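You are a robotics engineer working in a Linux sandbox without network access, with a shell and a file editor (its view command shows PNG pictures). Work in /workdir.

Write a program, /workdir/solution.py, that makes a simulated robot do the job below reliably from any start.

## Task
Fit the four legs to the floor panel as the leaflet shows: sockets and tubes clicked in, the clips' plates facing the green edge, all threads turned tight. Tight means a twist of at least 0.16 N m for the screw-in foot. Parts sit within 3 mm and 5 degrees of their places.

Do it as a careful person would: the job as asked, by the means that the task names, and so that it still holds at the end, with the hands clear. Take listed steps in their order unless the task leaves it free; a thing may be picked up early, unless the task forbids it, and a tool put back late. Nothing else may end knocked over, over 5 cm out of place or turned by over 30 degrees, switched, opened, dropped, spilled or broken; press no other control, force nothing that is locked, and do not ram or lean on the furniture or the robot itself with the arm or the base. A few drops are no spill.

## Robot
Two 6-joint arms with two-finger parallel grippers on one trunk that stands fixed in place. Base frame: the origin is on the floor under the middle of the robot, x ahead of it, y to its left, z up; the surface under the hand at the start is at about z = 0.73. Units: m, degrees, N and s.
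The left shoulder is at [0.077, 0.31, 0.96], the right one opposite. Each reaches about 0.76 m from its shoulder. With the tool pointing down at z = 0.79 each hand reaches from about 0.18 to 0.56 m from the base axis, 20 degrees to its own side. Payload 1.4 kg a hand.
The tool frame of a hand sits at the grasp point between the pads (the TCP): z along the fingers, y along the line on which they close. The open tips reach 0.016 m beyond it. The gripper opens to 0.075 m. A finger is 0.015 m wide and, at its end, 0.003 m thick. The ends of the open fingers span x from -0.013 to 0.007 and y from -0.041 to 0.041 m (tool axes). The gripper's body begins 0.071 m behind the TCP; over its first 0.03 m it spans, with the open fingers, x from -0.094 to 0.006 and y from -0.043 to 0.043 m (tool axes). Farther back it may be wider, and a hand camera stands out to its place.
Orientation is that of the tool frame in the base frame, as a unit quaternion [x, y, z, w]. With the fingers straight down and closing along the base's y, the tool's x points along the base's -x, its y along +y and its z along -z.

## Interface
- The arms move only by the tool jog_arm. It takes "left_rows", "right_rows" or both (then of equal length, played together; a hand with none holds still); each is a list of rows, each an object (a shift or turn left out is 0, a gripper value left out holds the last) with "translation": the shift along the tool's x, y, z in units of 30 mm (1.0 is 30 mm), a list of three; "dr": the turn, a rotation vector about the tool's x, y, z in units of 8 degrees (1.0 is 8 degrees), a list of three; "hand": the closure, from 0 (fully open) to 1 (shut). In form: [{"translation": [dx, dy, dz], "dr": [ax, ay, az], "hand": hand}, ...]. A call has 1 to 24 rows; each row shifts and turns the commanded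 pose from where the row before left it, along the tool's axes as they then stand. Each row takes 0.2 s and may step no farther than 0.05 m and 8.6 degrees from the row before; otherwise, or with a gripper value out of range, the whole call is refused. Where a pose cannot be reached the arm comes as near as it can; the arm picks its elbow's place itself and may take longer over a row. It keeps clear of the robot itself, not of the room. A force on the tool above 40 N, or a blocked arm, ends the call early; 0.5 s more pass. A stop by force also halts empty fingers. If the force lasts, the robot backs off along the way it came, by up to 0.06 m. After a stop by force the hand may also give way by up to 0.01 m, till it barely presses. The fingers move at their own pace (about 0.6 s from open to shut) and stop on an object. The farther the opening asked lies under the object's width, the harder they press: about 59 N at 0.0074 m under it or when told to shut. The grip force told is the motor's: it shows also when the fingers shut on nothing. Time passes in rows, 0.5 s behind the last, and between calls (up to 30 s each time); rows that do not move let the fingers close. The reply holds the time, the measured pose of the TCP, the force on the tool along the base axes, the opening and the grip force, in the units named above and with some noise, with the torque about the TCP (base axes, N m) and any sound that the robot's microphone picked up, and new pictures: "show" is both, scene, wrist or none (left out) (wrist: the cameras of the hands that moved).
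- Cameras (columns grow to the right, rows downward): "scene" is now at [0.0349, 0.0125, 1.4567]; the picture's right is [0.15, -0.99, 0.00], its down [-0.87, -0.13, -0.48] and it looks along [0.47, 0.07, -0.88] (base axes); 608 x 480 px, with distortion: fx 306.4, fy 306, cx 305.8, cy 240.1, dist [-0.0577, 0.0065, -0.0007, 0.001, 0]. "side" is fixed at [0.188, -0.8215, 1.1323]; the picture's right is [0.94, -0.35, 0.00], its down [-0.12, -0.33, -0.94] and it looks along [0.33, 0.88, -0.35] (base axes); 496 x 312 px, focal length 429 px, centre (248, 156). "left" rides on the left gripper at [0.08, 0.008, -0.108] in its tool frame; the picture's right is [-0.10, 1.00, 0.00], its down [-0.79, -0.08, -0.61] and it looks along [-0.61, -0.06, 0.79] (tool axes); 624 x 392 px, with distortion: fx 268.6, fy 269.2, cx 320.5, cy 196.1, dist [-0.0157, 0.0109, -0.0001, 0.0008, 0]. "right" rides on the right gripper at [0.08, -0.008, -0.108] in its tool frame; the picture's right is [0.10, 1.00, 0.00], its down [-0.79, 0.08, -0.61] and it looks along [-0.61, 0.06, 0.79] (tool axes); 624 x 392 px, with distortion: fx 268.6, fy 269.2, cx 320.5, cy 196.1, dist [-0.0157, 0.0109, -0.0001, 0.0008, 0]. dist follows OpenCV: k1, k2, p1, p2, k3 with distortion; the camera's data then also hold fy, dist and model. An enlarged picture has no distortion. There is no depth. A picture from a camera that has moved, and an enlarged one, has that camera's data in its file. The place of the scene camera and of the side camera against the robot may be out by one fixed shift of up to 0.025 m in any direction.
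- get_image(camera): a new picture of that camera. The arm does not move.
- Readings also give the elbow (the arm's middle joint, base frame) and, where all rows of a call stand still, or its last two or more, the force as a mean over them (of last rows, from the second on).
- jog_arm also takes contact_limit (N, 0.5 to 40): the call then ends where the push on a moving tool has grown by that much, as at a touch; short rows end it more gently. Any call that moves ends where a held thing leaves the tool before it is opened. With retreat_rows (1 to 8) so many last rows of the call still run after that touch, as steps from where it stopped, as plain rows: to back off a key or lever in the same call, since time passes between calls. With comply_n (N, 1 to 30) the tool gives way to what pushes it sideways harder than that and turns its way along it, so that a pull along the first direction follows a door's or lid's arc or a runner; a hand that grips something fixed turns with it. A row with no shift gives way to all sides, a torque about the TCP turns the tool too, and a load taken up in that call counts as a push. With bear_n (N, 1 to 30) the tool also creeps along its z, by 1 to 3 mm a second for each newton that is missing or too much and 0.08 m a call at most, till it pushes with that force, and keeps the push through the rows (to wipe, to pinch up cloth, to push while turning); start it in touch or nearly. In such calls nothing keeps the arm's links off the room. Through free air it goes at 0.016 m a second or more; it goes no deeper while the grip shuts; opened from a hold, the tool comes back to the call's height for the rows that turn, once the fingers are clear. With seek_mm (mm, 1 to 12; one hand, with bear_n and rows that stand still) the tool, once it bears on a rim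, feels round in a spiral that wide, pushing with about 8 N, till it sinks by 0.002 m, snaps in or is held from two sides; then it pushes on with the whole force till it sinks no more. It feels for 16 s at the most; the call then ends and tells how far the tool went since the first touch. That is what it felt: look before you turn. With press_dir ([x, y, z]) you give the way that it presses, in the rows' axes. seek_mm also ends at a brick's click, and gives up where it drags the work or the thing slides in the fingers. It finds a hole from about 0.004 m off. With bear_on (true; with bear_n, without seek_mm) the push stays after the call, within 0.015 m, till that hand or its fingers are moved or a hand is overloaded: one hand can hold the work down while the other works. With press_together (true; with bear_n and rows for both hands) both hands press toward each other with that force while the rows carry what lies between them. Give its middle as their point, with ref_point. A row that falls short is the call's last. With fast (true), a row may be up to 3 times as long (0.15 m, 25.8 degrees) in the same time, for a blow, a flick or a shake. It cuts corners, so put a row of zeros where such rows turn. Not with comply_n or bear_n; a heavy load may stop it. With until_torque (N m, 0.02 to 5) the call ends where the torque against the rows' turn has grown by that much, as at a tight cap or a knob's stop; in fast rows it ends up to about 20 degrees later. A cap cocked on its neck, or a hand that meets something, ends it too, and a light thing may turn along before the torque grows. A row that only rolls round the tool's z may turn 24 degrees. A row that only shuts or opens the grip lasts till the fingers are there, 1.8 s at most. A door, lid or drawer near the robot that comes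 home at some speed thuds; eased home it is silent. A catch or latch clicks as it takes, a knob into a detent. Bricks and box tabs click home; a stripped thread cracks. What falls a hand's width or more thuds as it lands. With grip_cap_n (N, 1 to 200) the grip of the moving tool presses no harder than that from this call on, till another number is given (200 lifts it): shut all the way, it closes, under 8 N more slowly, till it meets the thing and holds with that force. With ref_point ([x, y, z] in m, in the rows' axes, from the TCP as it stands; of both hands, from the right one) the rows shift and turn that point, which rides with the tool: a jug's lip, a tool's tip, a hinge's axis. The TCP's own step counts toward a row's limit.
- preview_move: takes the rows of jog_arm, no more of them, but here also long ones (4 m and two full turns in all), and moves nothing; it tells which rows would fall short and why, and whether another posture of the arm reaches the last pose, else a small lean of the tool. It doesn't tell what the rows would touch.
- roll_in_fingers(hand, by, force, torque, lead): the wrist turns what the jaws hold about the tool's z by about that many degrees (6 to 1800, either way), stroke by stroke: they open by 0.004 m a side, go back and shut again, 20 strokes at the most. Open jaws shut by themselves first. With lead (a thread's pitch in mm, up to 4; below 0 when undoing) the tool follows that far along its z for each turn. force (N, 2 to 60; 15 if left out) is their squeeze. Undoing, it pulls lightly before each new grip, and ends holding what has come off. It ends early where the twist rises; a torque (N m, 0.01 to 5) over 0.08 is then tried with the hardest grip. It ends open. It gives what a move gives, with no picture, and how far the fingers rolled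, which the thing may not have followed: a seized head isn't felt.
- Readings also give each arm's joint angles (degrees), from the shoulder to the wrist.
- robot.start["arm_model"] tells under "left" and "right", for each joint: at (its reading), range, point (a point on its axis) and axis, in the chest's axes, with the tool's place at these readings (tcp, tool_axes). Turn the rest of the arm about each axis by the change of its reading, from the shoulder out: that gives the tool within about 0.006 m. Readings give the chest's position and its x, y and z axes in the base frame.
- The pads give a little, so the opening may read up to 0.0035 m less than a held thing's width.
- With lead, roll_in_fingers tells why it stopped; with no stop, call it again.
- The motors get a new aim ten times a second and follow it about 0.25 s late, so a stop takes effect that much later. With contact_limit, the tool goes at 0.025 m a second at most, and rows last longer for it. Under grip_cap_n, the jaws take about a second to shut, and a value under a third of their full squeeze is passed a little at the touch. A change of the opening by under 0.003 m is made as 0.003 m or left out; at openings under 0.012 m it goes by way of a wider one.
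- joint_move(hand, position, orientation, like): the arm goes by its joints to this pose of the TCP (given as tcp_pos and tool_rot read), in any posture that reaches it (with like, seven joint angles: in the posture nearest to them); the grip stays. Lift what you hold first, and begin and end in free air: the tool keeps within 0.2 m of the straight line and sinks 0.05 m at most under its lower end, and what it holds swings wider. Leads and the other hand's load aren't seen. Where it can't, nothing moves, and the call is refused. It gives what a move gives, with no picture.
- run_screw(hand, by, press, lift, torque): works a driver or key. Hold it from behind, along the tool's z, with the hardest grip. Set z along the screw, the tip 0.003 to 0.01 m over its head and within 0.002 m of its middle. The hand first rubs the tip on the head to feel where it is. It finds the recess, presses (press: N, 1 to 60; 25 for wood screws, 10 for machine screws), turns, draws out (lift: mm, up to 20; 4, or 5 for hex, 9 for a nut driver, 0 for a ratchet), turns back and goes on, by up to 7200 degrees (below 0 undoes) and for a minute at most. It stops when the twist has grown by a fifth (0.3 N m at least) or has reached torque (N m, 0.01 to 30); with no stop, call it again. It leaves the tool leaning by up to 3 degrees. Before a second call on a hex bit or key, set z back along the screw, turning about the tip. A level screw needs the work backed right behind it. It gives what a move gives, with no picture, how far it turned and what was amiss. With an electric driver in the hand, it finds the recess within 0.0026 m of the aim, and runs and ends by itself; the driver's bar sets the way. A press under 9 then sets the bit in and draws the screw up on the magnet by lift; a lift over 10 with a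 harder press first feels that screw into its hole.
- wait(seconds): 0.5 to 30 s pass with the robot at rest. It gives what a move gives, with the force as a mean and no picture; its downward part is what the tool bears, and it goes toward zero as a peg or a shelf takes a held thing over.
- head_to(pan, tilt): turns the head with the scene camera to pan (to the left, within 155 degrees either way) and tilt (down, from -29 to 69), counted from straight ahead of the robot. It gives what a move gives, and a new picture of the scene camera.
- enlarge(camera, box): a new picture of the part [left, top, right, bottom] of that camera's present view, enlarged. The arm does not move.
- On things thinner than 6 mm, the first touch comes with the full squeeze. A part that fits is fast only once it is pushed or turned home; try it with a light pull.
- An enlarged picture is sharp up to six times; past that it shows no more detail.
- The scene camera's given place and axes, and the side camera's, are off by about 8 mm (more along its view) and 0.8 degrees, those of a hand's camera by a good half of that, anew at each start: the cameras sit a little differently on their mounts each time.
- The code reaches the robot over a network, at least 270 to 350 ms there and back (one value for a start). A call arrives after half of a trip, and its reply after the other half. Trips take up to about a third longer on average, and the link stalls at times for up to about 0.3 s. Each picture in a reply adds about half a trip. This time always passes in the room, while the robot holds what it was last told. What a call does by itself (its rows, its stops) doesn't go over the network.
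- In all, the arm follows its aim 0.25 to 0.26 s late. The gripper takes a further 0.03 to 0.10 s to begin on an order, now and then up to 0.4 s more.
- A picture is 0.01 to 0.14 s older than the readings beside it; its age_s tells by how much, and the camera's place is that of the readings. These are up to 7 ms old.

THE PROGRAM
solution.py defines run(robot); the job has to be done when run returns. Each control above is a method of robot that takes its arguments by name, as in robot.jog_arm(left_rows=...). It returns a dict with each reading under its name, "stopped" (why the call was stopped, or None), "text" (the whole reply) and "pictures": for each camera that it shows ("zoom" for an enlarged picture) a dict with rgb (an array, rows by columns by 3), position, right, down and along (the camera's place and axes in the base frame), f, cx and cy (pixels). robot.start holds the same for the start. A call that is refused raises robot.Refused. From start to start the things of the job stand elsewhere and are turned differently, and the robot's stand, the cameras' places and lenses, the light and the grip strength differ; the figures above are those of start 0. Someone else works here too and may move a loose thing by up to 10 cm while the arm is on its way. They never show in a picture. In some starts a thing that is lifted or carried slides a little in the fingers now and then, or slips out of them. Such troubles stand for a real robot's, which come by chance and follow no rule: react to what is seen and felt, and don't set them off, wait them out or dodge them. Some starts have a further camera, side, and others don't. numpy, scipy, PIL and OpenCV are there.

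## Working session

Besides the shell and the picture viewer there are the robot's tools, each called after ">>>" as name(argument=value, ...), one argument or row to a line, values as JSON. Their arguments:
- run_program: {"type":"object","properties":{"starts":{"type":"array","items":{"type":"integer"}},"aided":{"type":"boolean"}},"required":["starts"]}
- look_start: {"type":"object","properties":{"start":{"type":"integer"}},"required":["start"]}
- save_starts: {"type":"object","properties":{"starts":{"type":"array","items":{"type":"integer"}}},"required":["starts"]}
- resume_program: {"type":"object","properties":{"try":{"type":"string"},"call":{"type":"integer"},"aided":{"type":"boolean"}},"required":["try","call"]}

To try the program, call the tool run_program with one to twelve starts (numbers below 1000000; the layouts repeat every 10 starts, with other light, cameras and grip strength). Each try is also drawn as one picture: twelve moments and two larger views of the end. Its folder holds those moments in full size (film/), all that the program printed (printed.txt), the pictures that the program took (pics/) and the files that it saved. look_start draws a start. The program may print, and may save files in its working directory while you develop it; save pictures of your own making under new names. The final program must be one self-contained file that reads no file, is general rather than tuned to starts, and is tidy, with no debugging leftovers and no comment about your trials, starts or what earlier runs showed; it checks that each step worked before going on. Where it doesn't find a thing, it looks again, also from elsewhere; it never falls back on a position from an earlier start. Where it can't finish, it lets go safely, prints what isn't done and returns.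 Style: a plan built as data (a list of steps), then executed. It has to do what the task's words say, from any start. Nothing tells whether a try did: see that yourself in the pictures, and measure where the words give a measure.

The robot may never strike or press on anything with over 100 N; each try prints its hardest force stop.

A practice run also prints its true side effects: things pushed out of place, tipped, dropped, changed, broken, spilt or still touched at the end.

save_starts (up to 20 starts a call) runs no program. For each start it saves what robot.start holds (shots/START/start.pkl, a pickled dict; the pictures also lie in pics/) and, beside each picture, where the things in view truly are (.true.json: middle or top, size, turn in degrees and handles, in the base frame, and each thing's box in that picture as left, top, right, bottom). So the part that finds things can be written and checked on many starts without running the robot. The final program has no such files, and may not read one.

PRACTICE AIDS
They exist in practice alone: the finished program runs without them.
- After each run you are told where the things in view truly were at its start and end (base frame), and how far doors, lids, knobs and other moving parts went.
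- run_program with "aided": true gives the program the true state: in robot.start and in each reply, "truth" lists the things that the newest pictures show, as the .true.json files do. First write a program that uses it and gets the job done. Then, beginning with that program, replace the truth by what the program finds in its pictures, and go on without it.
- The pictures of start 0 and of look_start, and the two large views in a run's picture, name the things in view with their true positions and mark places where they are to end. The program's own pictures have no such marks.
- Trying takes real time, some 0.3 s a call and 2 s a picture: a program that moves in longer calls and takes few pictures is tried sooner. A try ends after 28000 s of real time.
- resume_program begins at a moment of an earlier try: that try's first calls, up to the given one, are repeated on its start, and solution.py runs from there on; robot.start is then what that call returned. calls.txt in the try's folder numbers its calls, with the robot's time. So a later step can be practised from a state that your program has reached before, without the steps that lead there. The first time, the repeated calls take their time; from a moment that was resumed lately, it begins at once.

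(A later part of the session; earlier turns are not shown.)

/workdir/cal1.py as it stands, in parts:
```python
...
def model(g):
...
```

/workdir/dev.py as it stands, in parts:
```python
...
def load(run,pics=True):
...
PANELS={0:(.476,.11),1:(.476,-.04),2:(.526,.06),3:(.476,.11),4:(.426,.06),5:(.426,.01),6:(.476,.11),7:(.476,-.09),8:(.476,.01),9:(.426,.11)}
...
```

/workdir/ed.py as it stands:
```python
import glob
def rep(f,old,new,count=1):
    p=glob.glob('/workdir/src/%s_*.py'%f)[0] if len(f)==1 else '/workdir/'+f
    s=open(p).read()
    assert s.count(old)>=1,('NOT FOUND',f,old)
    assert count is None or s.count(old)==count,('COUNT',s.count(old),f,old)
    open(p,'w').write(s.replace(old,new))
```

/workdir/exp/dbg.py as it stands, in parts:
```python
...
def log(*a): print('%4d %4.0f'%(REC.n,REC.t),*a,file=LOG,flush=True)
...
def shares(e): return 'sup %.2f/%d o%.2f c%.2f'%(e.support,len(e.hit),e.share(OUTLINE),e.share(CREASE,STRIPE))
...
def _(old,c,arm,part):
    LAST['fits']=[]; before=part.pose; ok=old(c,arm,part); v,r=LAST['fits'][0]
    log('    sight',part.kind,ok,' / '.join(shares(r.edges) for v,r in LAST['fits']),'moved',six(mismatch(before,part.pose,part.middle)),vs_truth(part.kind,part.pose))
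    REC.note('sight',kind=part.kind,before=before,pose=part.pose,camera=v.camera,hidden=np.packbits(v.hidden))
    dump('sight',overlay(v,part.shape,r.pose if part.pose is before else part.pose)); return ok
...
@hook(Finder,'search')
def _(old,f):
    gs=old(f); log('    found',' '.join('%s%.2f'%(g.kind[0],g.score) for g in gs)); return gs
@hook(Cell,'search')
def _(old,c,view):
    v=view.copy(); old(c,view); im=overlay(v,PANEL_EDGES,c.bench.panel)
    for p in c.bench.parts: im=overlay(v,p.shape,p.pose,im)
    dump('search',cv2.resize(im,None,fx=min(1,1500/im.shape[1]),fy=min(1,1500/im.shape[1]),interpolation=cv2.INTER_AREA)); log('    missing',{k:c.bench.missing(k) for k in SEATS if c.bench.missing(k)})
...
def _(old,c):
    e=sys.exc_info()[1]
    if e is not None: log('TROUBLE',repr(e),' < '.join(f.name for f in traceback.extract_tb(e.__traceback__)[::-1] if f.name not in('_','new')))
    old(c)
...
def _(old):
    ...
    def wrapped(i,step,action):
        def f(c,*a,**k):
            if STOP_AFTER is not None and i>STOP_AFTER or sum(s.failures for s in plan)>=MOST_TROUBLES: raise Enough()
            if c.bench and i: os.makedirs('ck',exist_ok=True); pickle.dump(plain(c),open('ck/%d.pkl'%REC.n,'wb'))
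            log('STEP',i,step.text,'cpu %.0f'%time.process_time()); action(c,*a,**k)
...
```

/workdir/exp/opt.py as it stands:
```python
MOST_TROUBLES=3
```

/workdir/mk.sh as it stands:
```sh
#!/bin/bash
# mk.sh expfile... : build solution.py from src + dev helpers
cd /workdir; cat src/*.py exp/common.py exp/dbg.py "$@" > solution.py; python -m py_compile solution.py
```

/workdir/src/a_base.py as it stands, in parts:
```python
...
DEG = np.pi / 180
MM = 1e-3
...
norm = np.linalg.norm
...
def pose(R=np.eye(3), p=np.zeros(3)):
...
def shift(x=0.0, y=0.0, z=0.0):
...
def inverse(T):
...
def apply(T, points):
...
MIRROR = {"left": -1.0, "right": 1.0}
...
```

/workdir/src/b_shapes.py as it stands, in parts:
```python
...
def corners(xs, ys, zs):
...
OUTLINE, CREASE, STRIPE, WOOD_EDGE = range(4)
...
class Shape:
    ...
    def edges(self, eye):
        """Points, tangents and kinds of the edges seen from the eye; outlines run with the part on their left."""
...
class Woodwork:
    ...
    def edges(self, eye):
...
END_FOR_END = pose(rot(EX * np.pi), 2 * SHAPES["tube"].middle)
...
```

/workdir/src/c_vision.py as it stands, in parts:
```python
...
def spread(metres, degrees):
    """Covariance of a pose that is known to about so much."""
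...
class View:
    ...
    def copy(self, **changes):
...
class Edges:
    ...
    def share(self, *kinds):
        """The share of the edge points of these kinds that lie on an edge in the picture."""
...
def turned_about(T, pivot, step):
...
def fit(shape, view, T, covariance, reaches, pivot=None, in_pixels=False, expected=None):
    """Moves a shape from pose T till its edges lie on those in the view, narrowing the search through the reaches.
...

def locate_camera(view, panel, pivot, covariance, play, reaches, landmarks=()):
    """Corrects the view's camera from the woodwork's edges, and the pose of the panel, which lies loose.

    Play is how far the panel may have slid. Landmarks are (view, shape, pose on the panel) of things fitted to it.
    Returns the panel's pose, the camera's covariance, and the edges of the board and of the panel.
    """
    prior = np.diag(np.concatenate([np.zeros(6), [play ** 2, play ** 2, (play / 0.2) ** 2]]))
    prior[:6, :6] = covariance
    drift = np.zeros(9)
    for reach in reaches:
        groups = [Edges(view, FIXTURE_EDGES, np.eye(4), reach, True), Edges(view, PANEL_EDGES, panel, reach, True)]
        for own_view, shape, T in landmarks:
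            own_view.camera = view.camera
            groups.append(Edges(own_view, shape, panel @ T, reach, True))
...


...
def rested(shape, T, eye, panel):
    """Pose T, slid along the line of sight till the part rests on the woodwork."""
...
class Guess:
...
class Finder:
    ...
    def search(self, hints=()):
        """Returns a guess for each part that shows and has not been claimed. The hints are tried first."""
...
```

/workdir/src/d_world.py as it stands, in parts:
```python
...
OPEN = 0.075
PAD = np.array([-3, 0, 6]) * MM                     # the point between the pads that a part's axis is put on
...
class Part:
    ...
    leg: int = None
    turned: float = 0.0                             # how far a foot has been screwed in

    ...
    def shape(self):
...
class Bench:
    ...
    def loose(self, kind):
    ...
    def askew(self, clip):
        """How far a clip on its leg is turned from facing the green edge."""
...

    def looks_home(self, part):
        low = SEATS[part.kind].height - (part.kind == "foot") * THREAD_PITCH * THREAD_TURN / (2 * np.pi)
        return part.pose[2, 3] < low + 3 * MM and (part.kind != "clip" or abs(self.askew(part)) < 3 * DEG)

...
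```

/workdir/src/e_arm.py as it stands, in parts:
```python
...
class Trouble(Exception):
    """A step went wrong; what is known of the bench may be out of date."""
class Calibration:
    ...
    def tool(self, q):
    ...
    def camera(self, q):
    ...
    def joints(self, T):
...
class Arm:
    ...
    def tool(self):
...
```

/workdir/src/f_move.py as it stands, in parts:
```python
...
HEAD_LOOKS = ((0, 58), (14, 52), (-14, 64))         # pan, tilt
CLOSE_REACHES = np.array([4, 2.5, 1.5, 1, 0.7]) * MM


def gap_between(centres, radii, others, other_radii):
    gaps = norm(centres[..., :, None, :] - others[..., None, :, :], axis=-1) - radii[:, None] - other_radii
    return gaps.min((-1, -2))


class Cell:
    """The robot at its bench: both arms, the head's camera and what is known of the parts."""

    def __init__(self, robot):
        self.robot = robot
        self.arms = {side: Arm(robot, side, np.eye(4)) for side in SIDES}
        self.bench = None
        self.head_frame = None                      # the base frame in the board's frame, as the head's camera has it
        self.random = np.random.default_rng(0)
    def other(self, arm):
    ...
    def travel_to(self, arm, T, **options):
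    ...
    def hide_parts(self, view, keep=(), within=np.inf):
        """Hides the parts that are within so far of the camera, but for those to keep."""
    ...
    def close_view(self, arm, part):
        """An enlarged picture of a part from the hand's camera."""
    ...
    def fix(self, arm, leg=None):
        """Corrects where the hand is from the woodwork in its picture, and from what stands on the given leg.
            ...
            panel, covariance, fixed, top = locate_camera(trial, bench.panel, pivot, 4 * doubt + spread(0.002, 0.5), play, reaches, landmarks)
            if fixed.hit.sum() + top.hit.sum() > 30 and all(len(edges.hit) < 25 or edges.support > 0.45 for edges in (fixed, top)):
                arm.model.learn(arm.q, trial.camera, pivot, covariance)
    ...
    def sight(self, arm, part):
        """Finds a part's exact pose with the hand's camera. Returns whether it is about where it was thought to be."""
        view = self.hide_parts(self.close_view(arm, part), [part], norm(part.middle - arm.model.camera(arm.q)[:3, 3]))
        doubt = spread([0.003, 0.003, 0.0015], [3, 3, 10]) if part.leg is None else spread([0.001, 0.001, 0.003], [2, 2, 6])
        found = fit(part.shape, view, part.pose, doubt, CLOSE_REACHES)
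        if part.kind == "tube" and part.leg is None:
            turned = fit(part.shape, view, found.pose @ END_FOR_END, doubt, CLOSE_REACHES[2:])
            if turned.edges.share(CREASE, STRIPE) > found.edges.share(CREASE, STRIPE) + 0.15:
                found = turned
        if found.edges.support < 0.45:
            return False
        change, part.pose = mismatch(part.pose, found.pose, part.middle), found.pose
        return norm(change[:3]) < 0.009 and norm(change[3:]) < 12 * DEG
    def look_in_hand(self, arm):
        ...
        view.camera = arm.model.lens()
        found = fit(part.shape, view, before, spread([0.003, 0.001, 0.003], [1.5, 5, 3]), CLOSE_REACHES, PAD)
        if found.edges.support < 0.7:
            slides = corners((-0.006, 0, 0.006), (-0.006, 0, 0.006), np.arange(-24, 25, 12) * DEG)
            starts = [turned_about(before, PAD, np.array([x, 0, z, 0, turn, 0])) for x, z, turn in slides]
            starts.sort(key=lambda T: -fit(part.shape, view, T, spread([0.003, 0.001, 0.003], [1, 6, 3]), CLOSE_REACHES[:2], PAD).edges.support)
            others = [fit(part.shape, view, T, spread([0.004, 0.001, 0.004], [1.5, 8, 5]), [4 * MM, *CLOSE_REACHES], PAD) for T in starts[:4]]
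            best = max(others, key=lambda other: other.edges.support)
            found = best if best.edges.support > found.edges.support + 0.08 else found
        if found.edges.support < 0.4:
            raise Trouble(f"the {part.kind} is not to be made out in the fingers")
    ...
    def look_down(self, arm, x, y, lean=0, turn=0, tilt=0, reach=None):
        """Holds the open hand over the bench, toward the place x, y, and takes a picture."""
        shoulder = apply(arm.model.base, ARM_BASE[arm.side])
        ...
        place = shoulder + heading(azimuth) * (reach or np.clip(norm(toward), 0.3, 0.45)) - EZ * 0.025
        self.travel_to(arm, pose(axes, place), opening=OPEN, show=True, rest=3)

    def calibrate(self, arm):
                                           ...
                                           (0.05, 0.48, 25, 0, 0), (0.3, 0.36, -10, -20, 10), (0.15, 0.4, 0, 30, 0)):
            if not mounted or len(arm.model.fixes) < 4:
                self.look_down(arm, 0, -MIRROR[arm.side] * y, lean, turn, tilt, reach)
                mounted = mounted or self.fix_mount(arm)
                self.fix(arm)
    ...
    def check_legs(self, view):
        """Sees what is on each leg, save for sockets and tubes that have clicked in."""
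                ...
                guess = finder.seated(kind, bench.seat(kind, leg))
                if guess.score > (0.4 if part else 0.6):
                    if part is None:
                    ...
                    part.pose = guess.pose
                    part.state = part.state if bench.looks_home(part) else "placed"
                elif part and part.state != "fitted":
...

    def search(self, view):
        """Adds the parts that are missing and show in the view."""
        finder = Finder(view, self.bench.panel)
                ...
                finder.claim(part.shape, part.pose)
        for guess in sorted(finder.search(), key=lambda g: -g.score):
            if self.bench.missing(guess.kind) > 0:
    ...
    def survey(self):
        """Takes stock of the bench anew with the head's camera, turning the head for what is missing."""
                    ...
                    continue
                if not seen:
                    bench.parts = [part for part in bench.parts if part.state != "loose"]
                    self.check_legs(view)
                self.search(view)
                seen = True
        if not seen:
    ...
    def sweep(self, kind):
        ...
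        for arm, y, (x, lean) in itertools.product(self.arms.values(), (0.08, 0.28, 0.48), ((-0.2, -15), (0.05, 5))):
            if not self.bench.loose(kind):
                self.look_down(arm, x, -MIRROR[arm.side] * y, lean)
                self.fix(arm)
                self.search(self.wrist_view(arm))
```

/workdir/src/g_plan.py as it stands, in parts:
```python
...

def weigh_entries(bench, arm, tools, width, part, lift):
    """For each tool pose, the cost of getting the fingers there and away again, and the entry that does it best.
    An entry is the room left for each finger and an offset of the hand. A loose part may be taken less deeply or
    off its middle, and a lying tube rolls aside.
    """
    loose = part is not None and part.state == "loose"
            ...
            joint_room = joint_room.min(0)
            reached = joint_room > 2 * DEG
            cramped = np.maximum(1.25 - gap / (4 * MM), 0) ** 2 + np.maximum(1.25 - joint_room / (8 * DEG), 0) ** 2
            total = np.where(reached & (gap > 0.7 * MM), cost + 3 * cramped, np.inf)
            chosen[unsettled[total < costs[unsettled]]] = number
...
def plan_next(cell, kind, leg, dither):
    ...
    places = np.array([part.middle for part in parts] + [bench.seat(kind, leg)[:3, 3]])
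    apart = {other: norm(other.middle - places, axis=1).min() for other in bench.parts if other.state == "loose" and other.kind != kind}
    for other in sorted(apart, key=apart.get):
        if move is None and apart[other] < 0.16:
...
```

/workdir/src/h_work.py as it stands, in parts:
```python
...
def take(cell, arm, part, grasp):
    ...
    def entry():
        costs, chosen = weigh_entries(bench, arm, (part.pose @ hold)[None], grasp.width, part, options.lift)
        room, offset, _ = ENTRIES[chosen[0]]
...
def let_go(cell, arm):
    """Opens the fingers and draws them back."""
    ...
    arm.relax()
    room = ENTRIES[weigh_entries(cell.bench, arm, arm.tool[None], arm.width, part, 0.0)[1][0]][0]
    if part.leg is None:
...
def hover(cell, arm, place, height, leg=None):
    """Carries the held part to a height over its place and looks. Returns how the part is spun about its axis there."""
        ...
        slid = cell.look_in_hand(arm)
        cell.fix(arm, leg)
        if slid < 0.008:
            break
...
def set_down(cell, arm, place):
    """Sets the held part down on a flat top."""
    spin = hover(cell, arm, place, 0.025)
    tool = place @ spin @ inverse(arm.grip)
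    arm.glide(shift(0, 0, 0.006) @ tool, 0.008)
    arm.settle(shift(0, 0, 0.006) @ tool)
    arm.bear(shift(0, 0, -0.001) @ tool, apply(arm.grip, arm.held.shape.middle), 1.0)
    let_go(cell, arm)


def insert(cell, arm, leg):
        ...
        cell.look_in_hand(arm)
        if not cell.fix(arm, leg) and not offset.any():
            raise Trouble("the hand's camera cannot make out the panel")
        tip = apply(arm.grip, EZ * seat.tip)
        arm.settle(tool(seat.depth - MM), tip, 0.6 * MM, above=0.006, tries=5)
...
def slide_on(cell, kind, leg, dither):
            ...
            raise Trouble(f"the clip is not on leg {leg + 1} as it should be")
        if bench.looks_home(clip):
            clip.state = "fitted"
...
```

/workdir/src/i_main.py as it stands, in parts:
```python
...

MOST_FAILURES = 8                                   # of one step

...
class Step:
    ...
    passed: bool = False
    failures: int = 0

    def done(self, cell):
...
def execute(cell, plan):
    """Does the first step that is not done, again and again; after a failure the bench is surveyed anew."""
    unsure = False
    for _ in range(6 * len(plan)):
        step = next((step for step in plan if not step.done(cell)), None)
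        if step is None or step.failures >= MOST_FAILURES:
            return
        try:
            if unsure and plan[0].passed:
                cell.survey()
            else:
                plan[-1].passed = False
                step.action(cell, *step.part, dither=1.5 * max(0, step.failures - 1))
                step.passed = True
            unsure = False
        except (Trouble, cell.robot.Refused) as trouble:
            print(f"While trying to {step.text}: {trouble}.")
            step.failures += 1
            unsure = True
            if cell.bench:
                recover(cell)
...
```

```bash
cd /workdir && export OMP_NUM_THREADS=1 OPENBLAS_NUM_THREADS=1 && python - <<'E'
from ed import rep
# fix: few points are enough if nearly all are met
rep('f','''            if fixed.hit.sum() + top.hit.sum() > 30 and all(len(edges.hit) < 25 or edges.support > 0.45 for edges in (fixed, top)):''',
'''            hits = np.concatenate([fixed.hit, top.hit])
            enough = hits.sum() > 30 or (hits.sum() > 11 and hits.mean() > 0.8 and reaches is near)
            if enough and all(len(edges.hit) < 25 or edges.support > 0.45 for edges in (fixed, top)):''')
rep('f','''        view = self.hide_parts(self.close_view(arm, part), [part], norm(part.middle - arm.model.camera(arm.q)[:3, 3]))
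        doubt = spread([0.003, 0.003, 0.0015], [3, 3, 10]) if part.leg is None else spread([0.001, 0.001, 0.003], [2, 2, 6])
        found = fit(part.shape, view, part.pose, doubt, CLOSE_REACHES)
        if part.kind == "tube" and part.leg is None:
            turned = fit(part.shape, view, found.pose @ END_FOR_END, doubt, CLOSE_REACHES[2:])
            if turned.edges.share(CREASE, STRIPE) > found.edges.share(CREASE, STRIPE) + 0.15:
                found = turned
        if found.edges.support < 0.45:
            return False
''','''        loose = part.leg is None
        carriers = [other for other in self.bench.parts if not loose and other.leg == part.leg and other.kind in ("socket", "tube")]
        view = self.hide_parts(self.close_view(arm, part), [part, *carriers], norm(part.middle - arm.model.camera(arm.q)[:3, 3]))
        if loose:
            doubt = spread([0.003, 0.003, 0.002], [3, 3, 10])
            steps = [(x, y, 0, 0, 0, turn * DEG) for x, y, turn in corners((-0.007, 0, 0.007), (-0.007, 0, 0.007), (-12, 0, 12))]
        else:
            doubt = spread([0.0015, 0.0015, 0.003], [2, 2, 6])
            steps = [(0, 0, z, 0, 0, turn * DEG) for z in (-0.006, 0, 0.006) for turn in range(-24, 25, 12)]
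        found = fit_widely(part.shape, view, part.pose, doubt, apply(part.pose, part.shape.middle * loose), steps)
        if part.kind == "tube" and loose:
            turned = fit(part.shape, view, found.pose @ END_FOR_END, doubt, CLOSE_REACHES[2:])
            if turned.edges.share(CREASE, STRIPE) > found.edges.share(CREASE, STRIPE) + 0.15:
                found = turned
        if found.edges.support < 0.45:
            return False
        slide = rested(part.shape, found.pose, view.eye, self.bench.panel) @ inverse(found.pose)
        if loose and 1.5 * MM < norm(slide[:3, 3]) < 7 * MM:     # it does lie on the woodwork, so the hand is that far off
            found.pose, arm.model.local = slide @ found.pose, slide @ arm.model.local
''')
rep('f','''        found = fit(part.shape, view, before, spread([0.003, 0.001, 0.003], [1.5, 5, 3]), CLOSE_REACHES, PAD)
        if found.edges.support < 0.7:
            slides = corners((-0.006, 0, 0.006), (-0.006, 0, 0.006), np.arange(-24, 25, 12) * DEG)
            starts = [turned_about(before, PAD, np.array([x, 0, z, 0, turn, 0])) for x, z, turn in slides]
            starts.sort(key=lambda T: -fit(part.shape, view, T, spread([0.003, 0.001, 0.003], [1, 6, 3]), CLOSE_REACHES[:2], PAD).edges.support)
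            others = [fit(part.shape, view, T, spread([0.004, 0.001, 0.004], [1.5, 8, 5]), [4 * MM, *CLOSE_REACHES], PAD) for T in starts[:4]]
            best = max(others, key=lambda other: other.edges.support)
            found = best if best.edges.support > found.edges.support + 0.08 else found
''','''        slides = [(x, 0, z, 0, turn * DEG, 0) for x, z, turn in corners((-0.006, 0, 0.006), (-0.006, 0, 0.006), range(-24, 25, 12))]
        found = fit_widely(part.shape, view, before, spread([0.003, 0.001, 0.003], [1.5, 5, 3]), PAD, slides)
''')
rep('f','''CLOSE_REACHES = np.array([4, 2.5, 1.5, 1, 0.7]) * MM
''','')
rep('c','''def locate_camera(''','''CLOSE_REACHES = np.array([4, 2.5, 1.5, 1, 0.7]) * MM


def fit_widely(shape, view, T, covariance, pivot, steps):
    """Fits a part seen from close by; where that is poor, also from each of the steps away from pose T."""
    found = fit(shape, view, T, covariance, CLOSE_REACHES, pivot)
    if found.edges.support > 0.7:
        return found
    starts = [turned_about(T, pivot, np.array(step)) for step in steps]
    starts.sort(key=lambda start: -fit(shape, view, start, covariance, CLOSE_REACHES[:2], pivot).edges.support)
    others = [fit(shape, view, start, 2 * covariance, np.append(4 * MM, CLOSE_REACHES), pivot) for start in starts[:4]]
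    best = max(others, key=lambda other: other.edges.support)
    return best if best.edges.support > found.edges.support + 0.08 else found


def locate_camera(''')
rep('f','''                    part.state = part.state if bench.looks_home(part) else "placed"''','''                    part.state = part.state if bench.looks_home(part, 3.5 * DEG) else "placed"''')
rep('f','''if guess.score > (0.4 if part else 0.6):''','''if guess.score > (0.45 if part else 0.6):''')
rep('d','''    def looks_home(self, part):''','''    def looks_home(self, part, askew):''')
rep('d','''abs(self.askew(part)) < 3 * DEG)''','''abs(self.askew(part)) < askew)''')
rep('h','''if bench.looks_home(clip):''','''if bench.looks_home(clip, 2.5 * DEG):''')
rep('f','''    def search(self, view):
        """Adds the parts that are missing and show in the view."""''','''    def search(self, view, last_seen=()):
        """Adds the parts that are missing and show in the view, looking first where some were last seen."""''')
rep('f','''sorted(finder.search(), key''','''sorted(finder.search([Guess(part.kind, part.pose, False) for part in last_seen]), key''')
rep('f','''                if not seen:
                    bench.parts = [part for part in bench.parts if part.state != "loose"]
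                    self.check_legs(view)
                self.search(view)
''','''                last_seen = [] if seen else [part for part in bench.parts if part.state == "loose"]
                if not seen:
                    bench.parts = [part for part in bench.parts if part.state != "loose"]
                    self.check_legs(view)
                self.search(view, last_seen)
''')
rep('f','''        self.travel_to(arm, pose(axes, place), opening=OPEN, show=True, rest=3)
''','''        if arm.model.joints(pose(axes, place))[1] < 2 * DEG:
            return False
        self.travel_to(arm, pose(axes, place), opening=OPEN, show=True, rest=3)
        return True
''')
rep('f','''        """Holds the open hand over the bench, toward the place x, y, and takes a picture."""''','''        """Holds the open hand over the bench, toward the place x, y, and takes a picture. Returns whether it can."""''')
rep('f','''            if not mounted or len(arm.model.fixes) < 4:
                self.look_down(arm, 0, -MIRROR[arm.side] * y, lean, turn, tilt, reach)
''','''            if (not mounted or len(arm.model.fixes) < 4) and self.look_down(arm, 0, -MIRROR[arm.side] * y, lean, turn, tilt, reach):
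''')
rep('f','''            if not self.bench.loose(kind):
                self.look_down(arm, x, -MIRROR[arm.side] * y, lean)
''','''            if not self.bench.loose(kind) and self.look_down(arm, x, -MIRROR[arm.side] * y, lean):
''')
# entries with slack
rep('g','''def weigh_entries(bench, arm, tools, width, part, lift):''','''def weigh_entries(bench, arm, tools, width, part, lift, slack=0.0):''')
rep('g','''off its middle, and a lying tube rolls aside.
''','''off its middle, and a lying tube rolls aside. With slack, the hand may come that much closer to things.
''')
rep('g','''            reached = joint_room > 2 * DEG
''','''            reached = joint_room > (0 if slack else 2 * DEG)
''')
rep('g','''reached & (gap > 0.7 * MM), cost''','''reached & (gap > 0.7 * MM - slack), cost''')
rep('h','''grasp.width, part, options.lift)''','''grasp.width, part, options.lift, 2 * MM)''')
rep('h','''arm.tool[None], arm.width, part, 0.0)''','''arm.tool[None], arm.width, part, 0.0, 2 * MM)''')
# neighbours are moved once
rep('g','''if other.state == "loose" and other.kind != kind}''','''
             if other.state == "loose" and other.kind != kind and not other.shifted}''')
rep('g',''' for other in bench.parts 
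''',''' for other in bench.parts
''')
rep('d','''    turned: float = 0.0    ''','''    shifted: bool = False                           # whether it has been set down where there is room round it
    turned: float = 0.0    ''')
rep('h','''    """Sets the held part down on a flat top."""
    spin = hover(cell, arm, place, 0.025)
''','''    """Sets the held part down on a flat top."""
    part, spin = arm.held, hover(cell, arm, place, 0.025)
''')
rep('h','''apply(arm.grip, arm.held.shape.middle), 1.0)
    let_go(cell, arm)
''','''apply(arm.grip, part.shape.middle), 1.0)
    let_go(cell, arm)
    part.pose = shift(*(part.middle - apply(place, part.shape.middle))[:2]) @ place @ spin
    part.shifted = True
''')
rep('h','''        if not cell.fix(arm, leg) and not offset.any():
            raise Trouble("the hand's camera cannot make out the panel")
''','''        cell.fix(arm, leg)
''')
# tries
rep('i','''MOST_FAILURES = 8                                   # of one step''','''MOST_TRIES = 8                                      # at one step''')
rep('i','''    failures: int = 0''','''    tries: int = 0''')
rep('i','''    unsure = False
    for _ in range(6 * len(plan)):
        step = next((step for step in plan if not step.done(cell)), None)
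        if step is None or step.failures >= MOST_FAILURES:
            return
        try:
            if unsure and plan[0].passed:
                cell.survey()
            else:
                plan[-1].passed = False
                step.action(cell, *step.part, dither=1.5 * max(0, step.failures - 1))
                step.passed = True
            unsure = False
        except (Trouble, cell.robot.Refused) as trouble:
            print(f"While trying to {step.text}: {trouble}.")
            step.failures += 1
            unsure = True
''','''    unsure = False
    while True:
        step = next((step for step in plan if not step.done(cell)), None)
        if step is None or step.tries >= MOST_TRIES:
            return
        try:
            if unsure and plan[0].passed:
                cell.survey()
            else:
                plan[-1].passed = False
                step.action(cell, *step.part, dither=1.5 * max(0, step.tries - 1))
                step.passed, step.tries = True, step.tries + 1
            unsure = False
        except (Trouble, cell.robot.Refused) as trouble:
            print(f"While trying to {step.text}: {trouble}.")
            step.tries, unsure = step.tries + 1, True
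''')
rep('exp/dbg.py','''sum(s.failures for s in plan)>=MOST_TROUBLES''','''LAST.get('troubles',0)>=MOST_TROUBLES''')
rep('exp/dbg.py','''    if e is not None: log('TROUBLE',''','''    if e is not None: LAST['troubles']=LAST.get('troubles',0)+1; log('TROUBLE',''')
rep('exp/dbg.py','''def _(old,f):
    gs=old(f);''','''def _(old,f,*a):
    gs=old(f,*a);''')
rep('exp/dbg.py','''def _(old,c,view):
    v=view.copy(); old(c,view);''','''def _(old,c,view,*a):
    v=view.copy(); old(c,view,*a);''')
rep('exp/dbg.py','''ok=old(c,arm,part); v,r=LAST['fits'][0]
    log('    sight',part.kind,ok,' / '.join(shares(r.edges) for v,r in LAST['fits']),''','''ok=old(c,arm,part); v,r=next(((v,r) for v,r in LAST['fits'] if r.pose is part.pose),LAST['fits'][0])
    log('    sight',part.kind,ok,'x%d'%len(LAST['fits']),shares(r.edges),'slide %.1f'%(1e3*norm((arm.model.local@inverse(local))[:3,3])),''')
rep('exp/dbg.py','''LAST['fits']=[]; before=part.pose; ok''','''LAST['fits']=[]; local=arm.model.local; before=part.pose; ok''')
E
grep -n "apart = " -A3 src/g_plan.py
echo "RESUME=('017_start7',299); MOST_TROUBLES=3" > exp/opt.py; ./mk.sh exp/opt.py; (python det.py 0123456789 > /tmp/det.txt 2>&1 &)
```

```text
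254:    apart = {other: norm(other.middle - places, axis=1).min() for other in bench.parts
255-             if other.state == "loose" and other.kind != kind and not other.shifted}
256-    for other in sorted(apart, key=apart.get):
257-        if move is None and apart[other] < 0.16:
```

>>> resume_program(
  try="017_start7",
  call=299,
  aided=true,
)

```text
start 7: the program ran to its end; ended at 1765 s after 558 calls; force stops 0; side effects: none; picture: runs/018_start7/film.png
truly, at the start (base frame, m): plinth clip middle [0.567, 0.32, 0.748], turned -86.0 degrees; plinth clip middle [0.658, 0.147, 0.748], turned -27.0 degrees; leg socket middle [0.317, 0.218, 0.758], turned -122.0 degrees; leg tube middle [0.634, -0.482, 0.755], turned -13.0 degrees; screw-in foot middle [0.564, -0.534, 0.758], turned 8.0 degrees; leg socket middle [0.299, 0.309, 0.757], turned 167.0 degrees; leg tube middle [0.354, -0.451, 0.755], turned -160.0 degrees; screw-in foot middle [0.31, -0.306, 0.758], turned 108.0 degrees; leg socket middle [0.548, 0.167, 0.757], turned -18.0 degrees; leg tube middle [0.428, -0.534, 0.755], turned -52.0 degrees; screw-in foot middle [0.607, -0.336, 0.758], turned -65.0 degrees; leg socket middle [0.448, 0.34, 0.757], turned -21.0 degrees; leg tube middle [0.478, -0.416, 0.786], turned 105.0 degrees; screw-in foot middle [0.308, -0.388, 0.758], turned -16.0 degrees; leg kit board middle [0.475, -0.09, 0.747], turned -90.0 degrees; unit floor panel middle [0.476, -0.09, 0.748], turned -90.0 degrees
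truly, at the end (base frame, m): plinth clip middle [0.402, -0.186, 0.792], turned -120.0 degrees; plinth clip middle [0.403, 0.011, 0.792], turned -90.0 degrees; leg socket middle [0.557, -0.191, 0.765], turned 178.0 degrees; leg tube middle [0.41, 0.011, 0.809], turned 173.0 degrees; screw-in foot middle [0.56, 0.009, 0.857], turned 46.0 degrees; leg socket middle [0.41, 0.011, 0.765], turned 126.0 degrees; leg tube middle [0.56, 0.009, 0.809], turned -92.0 degrees; screw-in foot middle [0.407, -0.189, 0.854], turned 126.0 degrees; leg socket middle [0.407, -0.189, 0.765], turned -77.0 degrees; leg tube middle [0.407, -0.189, 0.809], turned 147.0 degrees; screw-in foot middle [0.41, 0.011, 0.854], turned -37.0 degrees; leg socket middle [0.56, 0.009, 0.765], turned -62.0 degrees; leg tube middle [0.557, -0.191, 0.809], turned 135.0 degrees; screw-in foot middle [0.557, -0.191, 0.855], turned -131.0 degrees
truly, parts that move: way bar (green end pushed in: it drives in; red: o slides from -5 (shut) to 5 (open) mm: 5 at the start, 5 to 5 on the way, 5 at the end; electric cross screwdriver shaft turns from 0 (shut) to 360 (open) degrees: -0 at the start, -0 to -0 on the way, -0 at the end
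While trying to slide a clip onto leg 3, its plate toward the green edge: the clip is not on leg 3 as it should be.
While trying to slide a clip onto leg 3, its plate toward the green edge: the clip is not to be made out in the fingers.
While trying to slide a clip onto leg 3, its plate toward the green edge: the clip is not on leg 3 as it should be.
Not done: slide a clip onto leg 3, its plate toward the green edge; screw in the foot of leg 1 till it is tight; screw in the foot of leg 2 till it is tight; park the hands and inspect the work.
calls 857 time 1759 cpu 26
```

```bash
cd /workdir; ./lg.sh 018_start7 | cut -c1-420; cat /tmp/det.txt | cut -c1-200
```

```text
 299 590 STEP 10 cpu 1
 299 590 take clip (92.3 409.5 749.0) t2 left h17 lean 46
 327 641 take clip (-70.3 -101.2 791.3) t0 right h17 lean 40
 344 679 STEP 11 cpu 2
 344 679 take clip (182.7 236.6 749.0) t2 left h17 lean 40
 352 699 settle 3.7 in 2 q3 69
 366 724 take clip (89.5 261.1 748.0) t0 left h17 lean 32
 395 774 STEP 12 cpu 4
 395 774 take foot (-167.3 -297.7 757.4) t1 right h9 lean 25
 424 829 strokes right lean 30 120
 463 948 twists 59:0.07 180:-0.74 300:-0.20 420:-1.63 540:-2.17 660:-1.16 780:-2.26 895:-2.52 900:1.86
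 463 948 STEP 13 cpu 5
 463 948 take foot (89.1 -444.4 757.5) t0 right h9 lean 40
 469 960 settle 3.4 in 1 q3 89
 479 980 settle 3.2 in 4 q3 67
 492 1001 strokes left lean 45 90
 538 1129 twists 45:0.11 135:-3.08 225:-2.26 315:-1.89 405:-3.09 494:-1.87 584:-0.92 674:-2.51 764:2.16
 538 1129 STEP 14 cpu 6
 538 1129 take foot (-165.5 -216.1 757.5) t1 right h9 lean 0
 566 1182 strokes right lean 0 120
 692 1434 twists 59:0.05 180:0.13 300:0.18 302:0.32 304:0.35 306:0.08 420:0.25 422:0.33 424:0.26 426:0.16 428:0.32 430:0.10 540:0.32 542:0.34 544:0.22 546:0.22 548:0.24 550:0.18 553:0.26 555:0.19 558:0.22 560:0.32 562:0.13 660:0.1
 692 1434 STEP 15 cpu 8
 692 1434 take foot (131.9 -246.3 757.6) t0 right h9 lean 25
 697 1443 settle 7.3 in 2 q3 72
 699 1447 settle 6.0 in 1 q3 67
 708 1464 settle 4.1 in 4 q3 88
 721 1484 strokes left lean 10 120
 785 1653 twists 59:0.08 179:0.09 299:0.02 419:0.04 539:-0.02 659:0.01 779:-0.04 895:-0.08 899:-0.05 913:-0.07 927:-0.04 941:-0.05 955:-0.05 969:-0.00 983:-0.02 997:-0.00 1011:0.02 1019:0.01 1033:-0.05 1047:-0.07 1061:-0.06 1075:0
 785 1653 STEP 16 cpu 10
 797 1660 STEP 10 cpu 13
 797 1660 take clip (-74.5 -98.0 792.9) t1 right h17 lean -35
 800 1676 sight clip False x20 sup 0.00/0 o0.00 c0.00 slide 0.0 moved (0.0 0.0 -0.0|0.0 0.0 0.0) ERR(-1.2 0.4 0.9) tilt 0.6/0 yaw -18.6/-18.0
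 800 1676 TROUBLE Trouble('the clip is not on leg 3 as it should be') stand_off < take < take_on_leg < slide_on < f < execute
 814 1687 STEP 10 cpu 17
 814 1687 take clip (-74.5 -98.0 792.9) t1 right h17 lean -35
 817 1703 sight clip True x20 sup 0.60/3 o0.60 c0.00 slide 0.0 moved (0.5 0.6 -6.0|-1.0 -0.8 0.1) ERR(-0.7 1.1 -5.1) tilt 0.8/0 yaw -18.6/-18.0
 820 1709 settle 3.6 in 2 q3 77
 822 1712 settle 5.8 in 1 q3 82
 825 1715 hand clip x50 sup 0.16/42 o0.19 c0.07 moved (-0.0 0.0 0.0|0.0 0.0 0.0) w 0.0394 ERR(-0.9 -1.5 -8.4) tilt 1.6/3 yaw -19.0/-28.0
 825 1715 TROUBLE Trouble('the clip is not to be made out in the fingers') look_in_hand < slide_on < f < execute
 840 1730 STEP 10 cpu 22
 840 1730 take clip (-74.0 -95.9 792.4) t1 right h17 lean -35
 843 1747 sight clip False x20 sup 0.00/0 o0.00 c0.00 slide 0.0 moved (0.0 -0.0 -0.0|0.0 0.0 0.0) ERR(-0.8 0.4 0.4) tilt 0.6/0 yaw -29.7/-30.0
 843 1747 TROUBLE Trouble('the clip is not on leg 3 as it should be') stand_off < take < take_on_leg < slide_on < f < execute
 857 1759 TROUBLE Enough() f < execute < run
 857 1759 END cpu 26
0 14 12.6s sup 0.73 0.99 [-0.1  0. ] s0.88 f0.85 t0.82 s0.86 s0.88 f0.82 s0.87 f0.89 f0.84 t0.85 t0.74 t0.76 c0.88 c0.85
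1 14 8.4s sup 0.71 0.99 [-0.1 -0.1] s0.94 f0.90 s0.96 s0.99 s0.88 f0.79 f0.91 t0.69 f0.80 t0.83 t0.79 t0.79 c0.82 c0.87
2 14 8.5s sup 0.75 0.99 [0.  0.1] s0.92 f0.89 f0.85 t0.90 t0.73 s0.87 s0.85 t0.77 s0.85 f0.80 t0.76 c0.82 c0.85 f0.82
3 14 8.5s sup 0.67 0.99 [-0.2  0. ] s0.83 s1.01 f0.86 f0.81 f0.80 f0.81 t0.89 t0.87 s0.88 t0.87 s0.98 t0.71 c0.78 c0.82
4 14 11.3s sup 0.66 0.99 [-0. -0.] f0.92 f0.91 s0.85 t0.73 s0.86 s0.95 f0.92 s0.91 f0.69 t0.72 t0.79 t0.75 c0.85 c0.86
5 14 8.5s sup 0.82 0.99 [ 0.1 -0.1] s0.87 f0.96 f0.73 f0.91 s0.96 t0.76 s0.88 f0.87 s0.92 t0.78 t0.85 t0.79 c0.87 c0.82
6 14 9.0s sup 0.73 0.99 [-0.  -0.1] s0.90 f0.84 s0.97 s0.98 f0.79 t0.83 f0.75 t0.85 t0.80 s0.85 t0.78 f0.63 c0.88 c0.84
7 14 7.7s sup 0.72 0.99 [-0.  -0.1] f0.88 f0.87 s0.96 s0.84 s0.89 f0.81 t0.81 t0.66 t0.83 s0.89 f0.82 t0.85 c0.83 c0.87
8 14 9.0s sup 0.70 0.99 [ 0.2 -0. ] s0.81 s0.97 t0.81 f0.80 t0.78 t0.76 f0.92 f0.66 f0.90 s0.86 t0.81 s0.83 c0.88 c0.70
9 14 9.3s sup 0.73 0.99 [ 0. -0.] s0.92 f0.95 f0.87 f0.77 s0.75 s0.89 t0.88 s0.88 f0.87 t0.82 t0.79 t0.81 c0.77 c0.89
```

View /workdir/runs/018_start7/film.png

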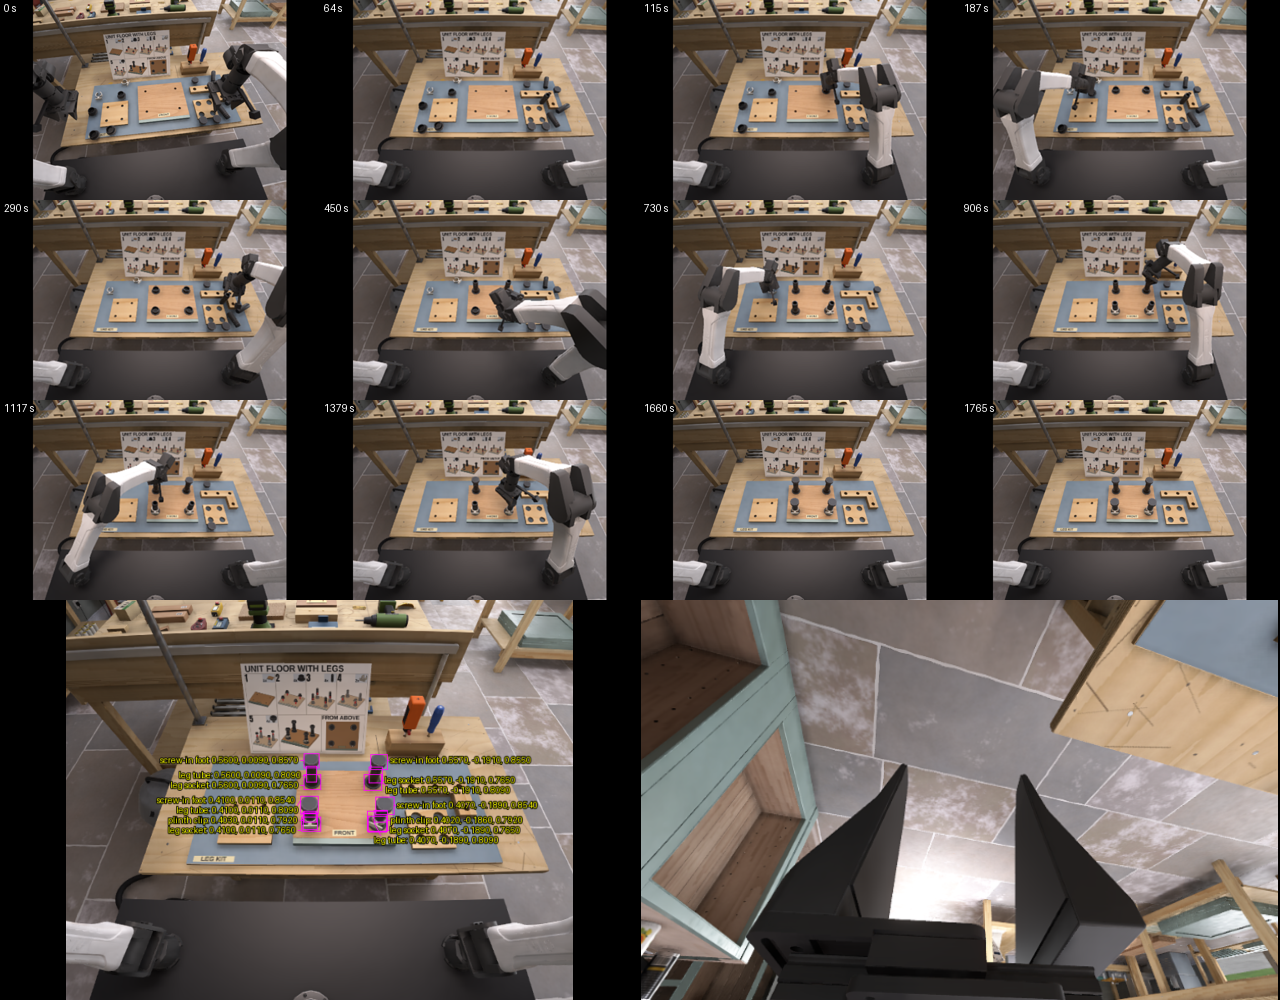

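```bash
cd /workdir && export OMP_NUM_THREADS=1 OPENBLAS_NUM_THREADS=1 && cat > tr.py <<'E'
from dev import *
# tr.py run name x y : how the thing nearest to board place (x,y in mm) moved
run=sys.argv[1]; s=int(run.split('start')[1])%10; O=np.array([PANELS[s][0]-.001,PANELS[s][1],0]); L=load(run,False); off=int(sys.argv[2])
for spec in sys.argv[3:]:
    name,x,y=spec.split(','); last=None; out=[]
    for n,nm,k,r in L:
        if r.get('truth') and r.get('pictures'):
            ts=[t for t in r['truth'] if name in t['name'] and np.hypot(*((np.array(t['centre'])-O)[:2]*1e3-[float(x),float(y)]))<25]
            if ts:
                t=ts[0]; cur=(tuple(((np.array(t['centre'])-O)*1e3).round().astype(int).tolist()),t['yaw'],t.get('tilt'))
                if cur!=last: out.append('%d:%s y%d t%s'%(n+off*(n<0),' '.join(map(str,cur[0])),cur[1],cur[2])); last=cur
    print(spec,' | '.join(out))
E
python tr.py 018_start7 0 clip,-70,-100 tube,-65,-100 panel,0,0 foot,85,-100 foot,85,100 foot,-65,-100 foot,-65,100; grep twists runs/018_start7/log.txt | tail -2; ./lg.sh 018_start7 327 344
```

```text
clip,-70,-100 310:-82 -96 878 y-90 t1 | 315:-71 -101 870 y-90 t1 | 326:-72 -100 792 y-95 t0 | 337:-71 -98 792 y-97 t0 | 343:-72 -99 792 y-91 t0 | 693:-73 -98 792 y-108 t0 | 824:-73 -95 793 y-118 t3 | 830:-73 -96 792 y-120 t0
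tube,-65,-100 300:-65 -100 809 y147 t0 | 464:-66 -100 809 y147 t0 | 693:-67 -99 809 y147 t0 | 787:-68 -99 809 y147 t0
panel,0,0 300:1 0 748 y-90 t0 | 702:0 0 748 y-91 t0
foot,85,-100 405:86 -89 899 y46 t2 | 412:88 -99 880 y45 t1 | 425:85 -100 863 y45 t0 | 464:84 -100 855 y-131 t0 | 541:84 -101 855 y-131 t0 | 693:83 -101 855 y-131 t0 | 787:82 -101 855 y-131 t0
foot,85,100 473:81 99 887 y63 t1 | 480:84 98 875 y63 t1 | 495:85 100 863 y63 t0 | 541:85 99 857 y46 t0
foot,-65,-100 549:-65 -98 890 y127 t1 | 554:-65 -98 881 y127 t1 | 567:-66 -100 863 y127 t0 | 693:-67 -99 854 y126 t0 | 787:-68 -99 854 y126 t0
foot,-65,100 702:-75 101 891 y-21 t2 | 709:-69 100 876 y-22 t1 | 723:-65 101 863 y-22 t0 | 787:-65 101 854 y-37 t0
 692 1434   twists 59:0.05 180:0.13 300:0.18 302:0.32 304:0.35 306:0.08 420:0.25 422:0.33 424:0.26 426:0.16 428:0.32 430:0.10 540:0.32 542:0.34 544:0.22 546:0.22 548:0.24 550:0.18 553:0.26 555:0.19 558:0.22 560:0.32 562:0.13 660:0.18 662:0.28 664:0.26 666:0.23 668:0.41 670:0.23 673:0.33 675:0.20 678:0.21 680:0.09 779:0.19 782:0.51 784:0.27 786:0.44 788:0.23 790:0.38 793:0.19 795:0.34 798:0.21 800:0.31 802:0.37 805:0.17 808:0.26 810:0.21 813:0.18 816:0.20 819:0.14 895:0.13 900:-0.29 914:0.37 916:0.32 918:0.31 921:0.19 923:0.24 926:0.23 928:0.31 931:0.21 934:0.21 937:0.14 951:0.15 954:0.11 968:0.06 982:-0.03 996:-0.05 1010:-0.15 1020:-0.35 1034:0.51 1036:0.30 1038:0.35 1041:0.17 1043:0.27 1046:0.19 1048:0.24 1051:0.26 1054:0.27 1057:0.34 1060:0.30 1063:0.28 1066:0.30 1069:0.32 1072:0.36 1075:0.35 1078:0.31 1081:0.31 1085:0.76
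 785 1653   twists 59:0.08 179:0.09 299:0.02 419:0.04 539:-0.02 659:0.01 779:-0.04 895:-0.08 899:-0.05 913:-0.07 927:-0.04 941:-0.05 955:-0.05 969:-0.00 983:-0.02 997:-0.00 1011:0.02 1019:0.01 1033:-0.05 1047:-0.07 1061:-0.06 1075:0.08 1089:0.25 1092:0.26 1095:0.27 1098:0.72
 327 641 sight clip True x1 sup 0.98/109 o0.96 c0.96 slide 0.0 moved (1.9 -1.0 -0.7|-0.3 0.3 -6.1) ERR(1.7 -1.2 -0.7) tilt 0.5/0 yaw -6.2/-5.0
 327 641 take clip (-70.3 -101.2 791.3) t0 right h17 lean 40
 331 660 fix r OK x1 0.86/171 0.83/62 surprise (0.2 0.4 0.8|0.1 -0.1 0.1) panel (0.0 -0.3) -0.0
 332 660 sight clip True x1 sup 0.94/111 o0.97 c0.88 slide 0.0 moved (-0.1 1.7 -0.5|0.4 -0.1 1.5) ERR(1.5 0.6 -1.2) tilt 0.3/0 yaw -4.6/-5.0
 336 668 shut w 0.04 off (-1.2 0.9 -0.6|-0.1 -0.6 0.3)
 338 669 hand clip x1 sup 0.97/78 o0.95 c0.95 moved (-0.3 0.2 -0.2|1.4 0.0 1.3) w 0.04 ERR(1.4 0.3 -0.5) tilt 0.3/0 yaw -6.6/-7.0
 343 679 fix r OK x1 0.86/168 0.88/73 surprise (0.2 0.4 0.0|0.0 -0.0 -0.0) panel (-0.0 -0.1) 0.0
 344 679 sight clip True x1 sup 0.96/112 o0.97 c0.91 slide 0.0 moved (2.4 2.2 -0.9|0.2 0.3 -0.0) ERR(2.0 1.0 -0.9) tilt 0.4/0 yaw -0.0/-1.0
 344 679 STEP 11 slide a clip onto leg 4, its plate toward the green edge cpu 2
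 344 679 move cost 30 to (95.3 265.3 739.0) t0
 344 679 take clip (182.7 236.6 749.0) t2 left h17 lean 40
```

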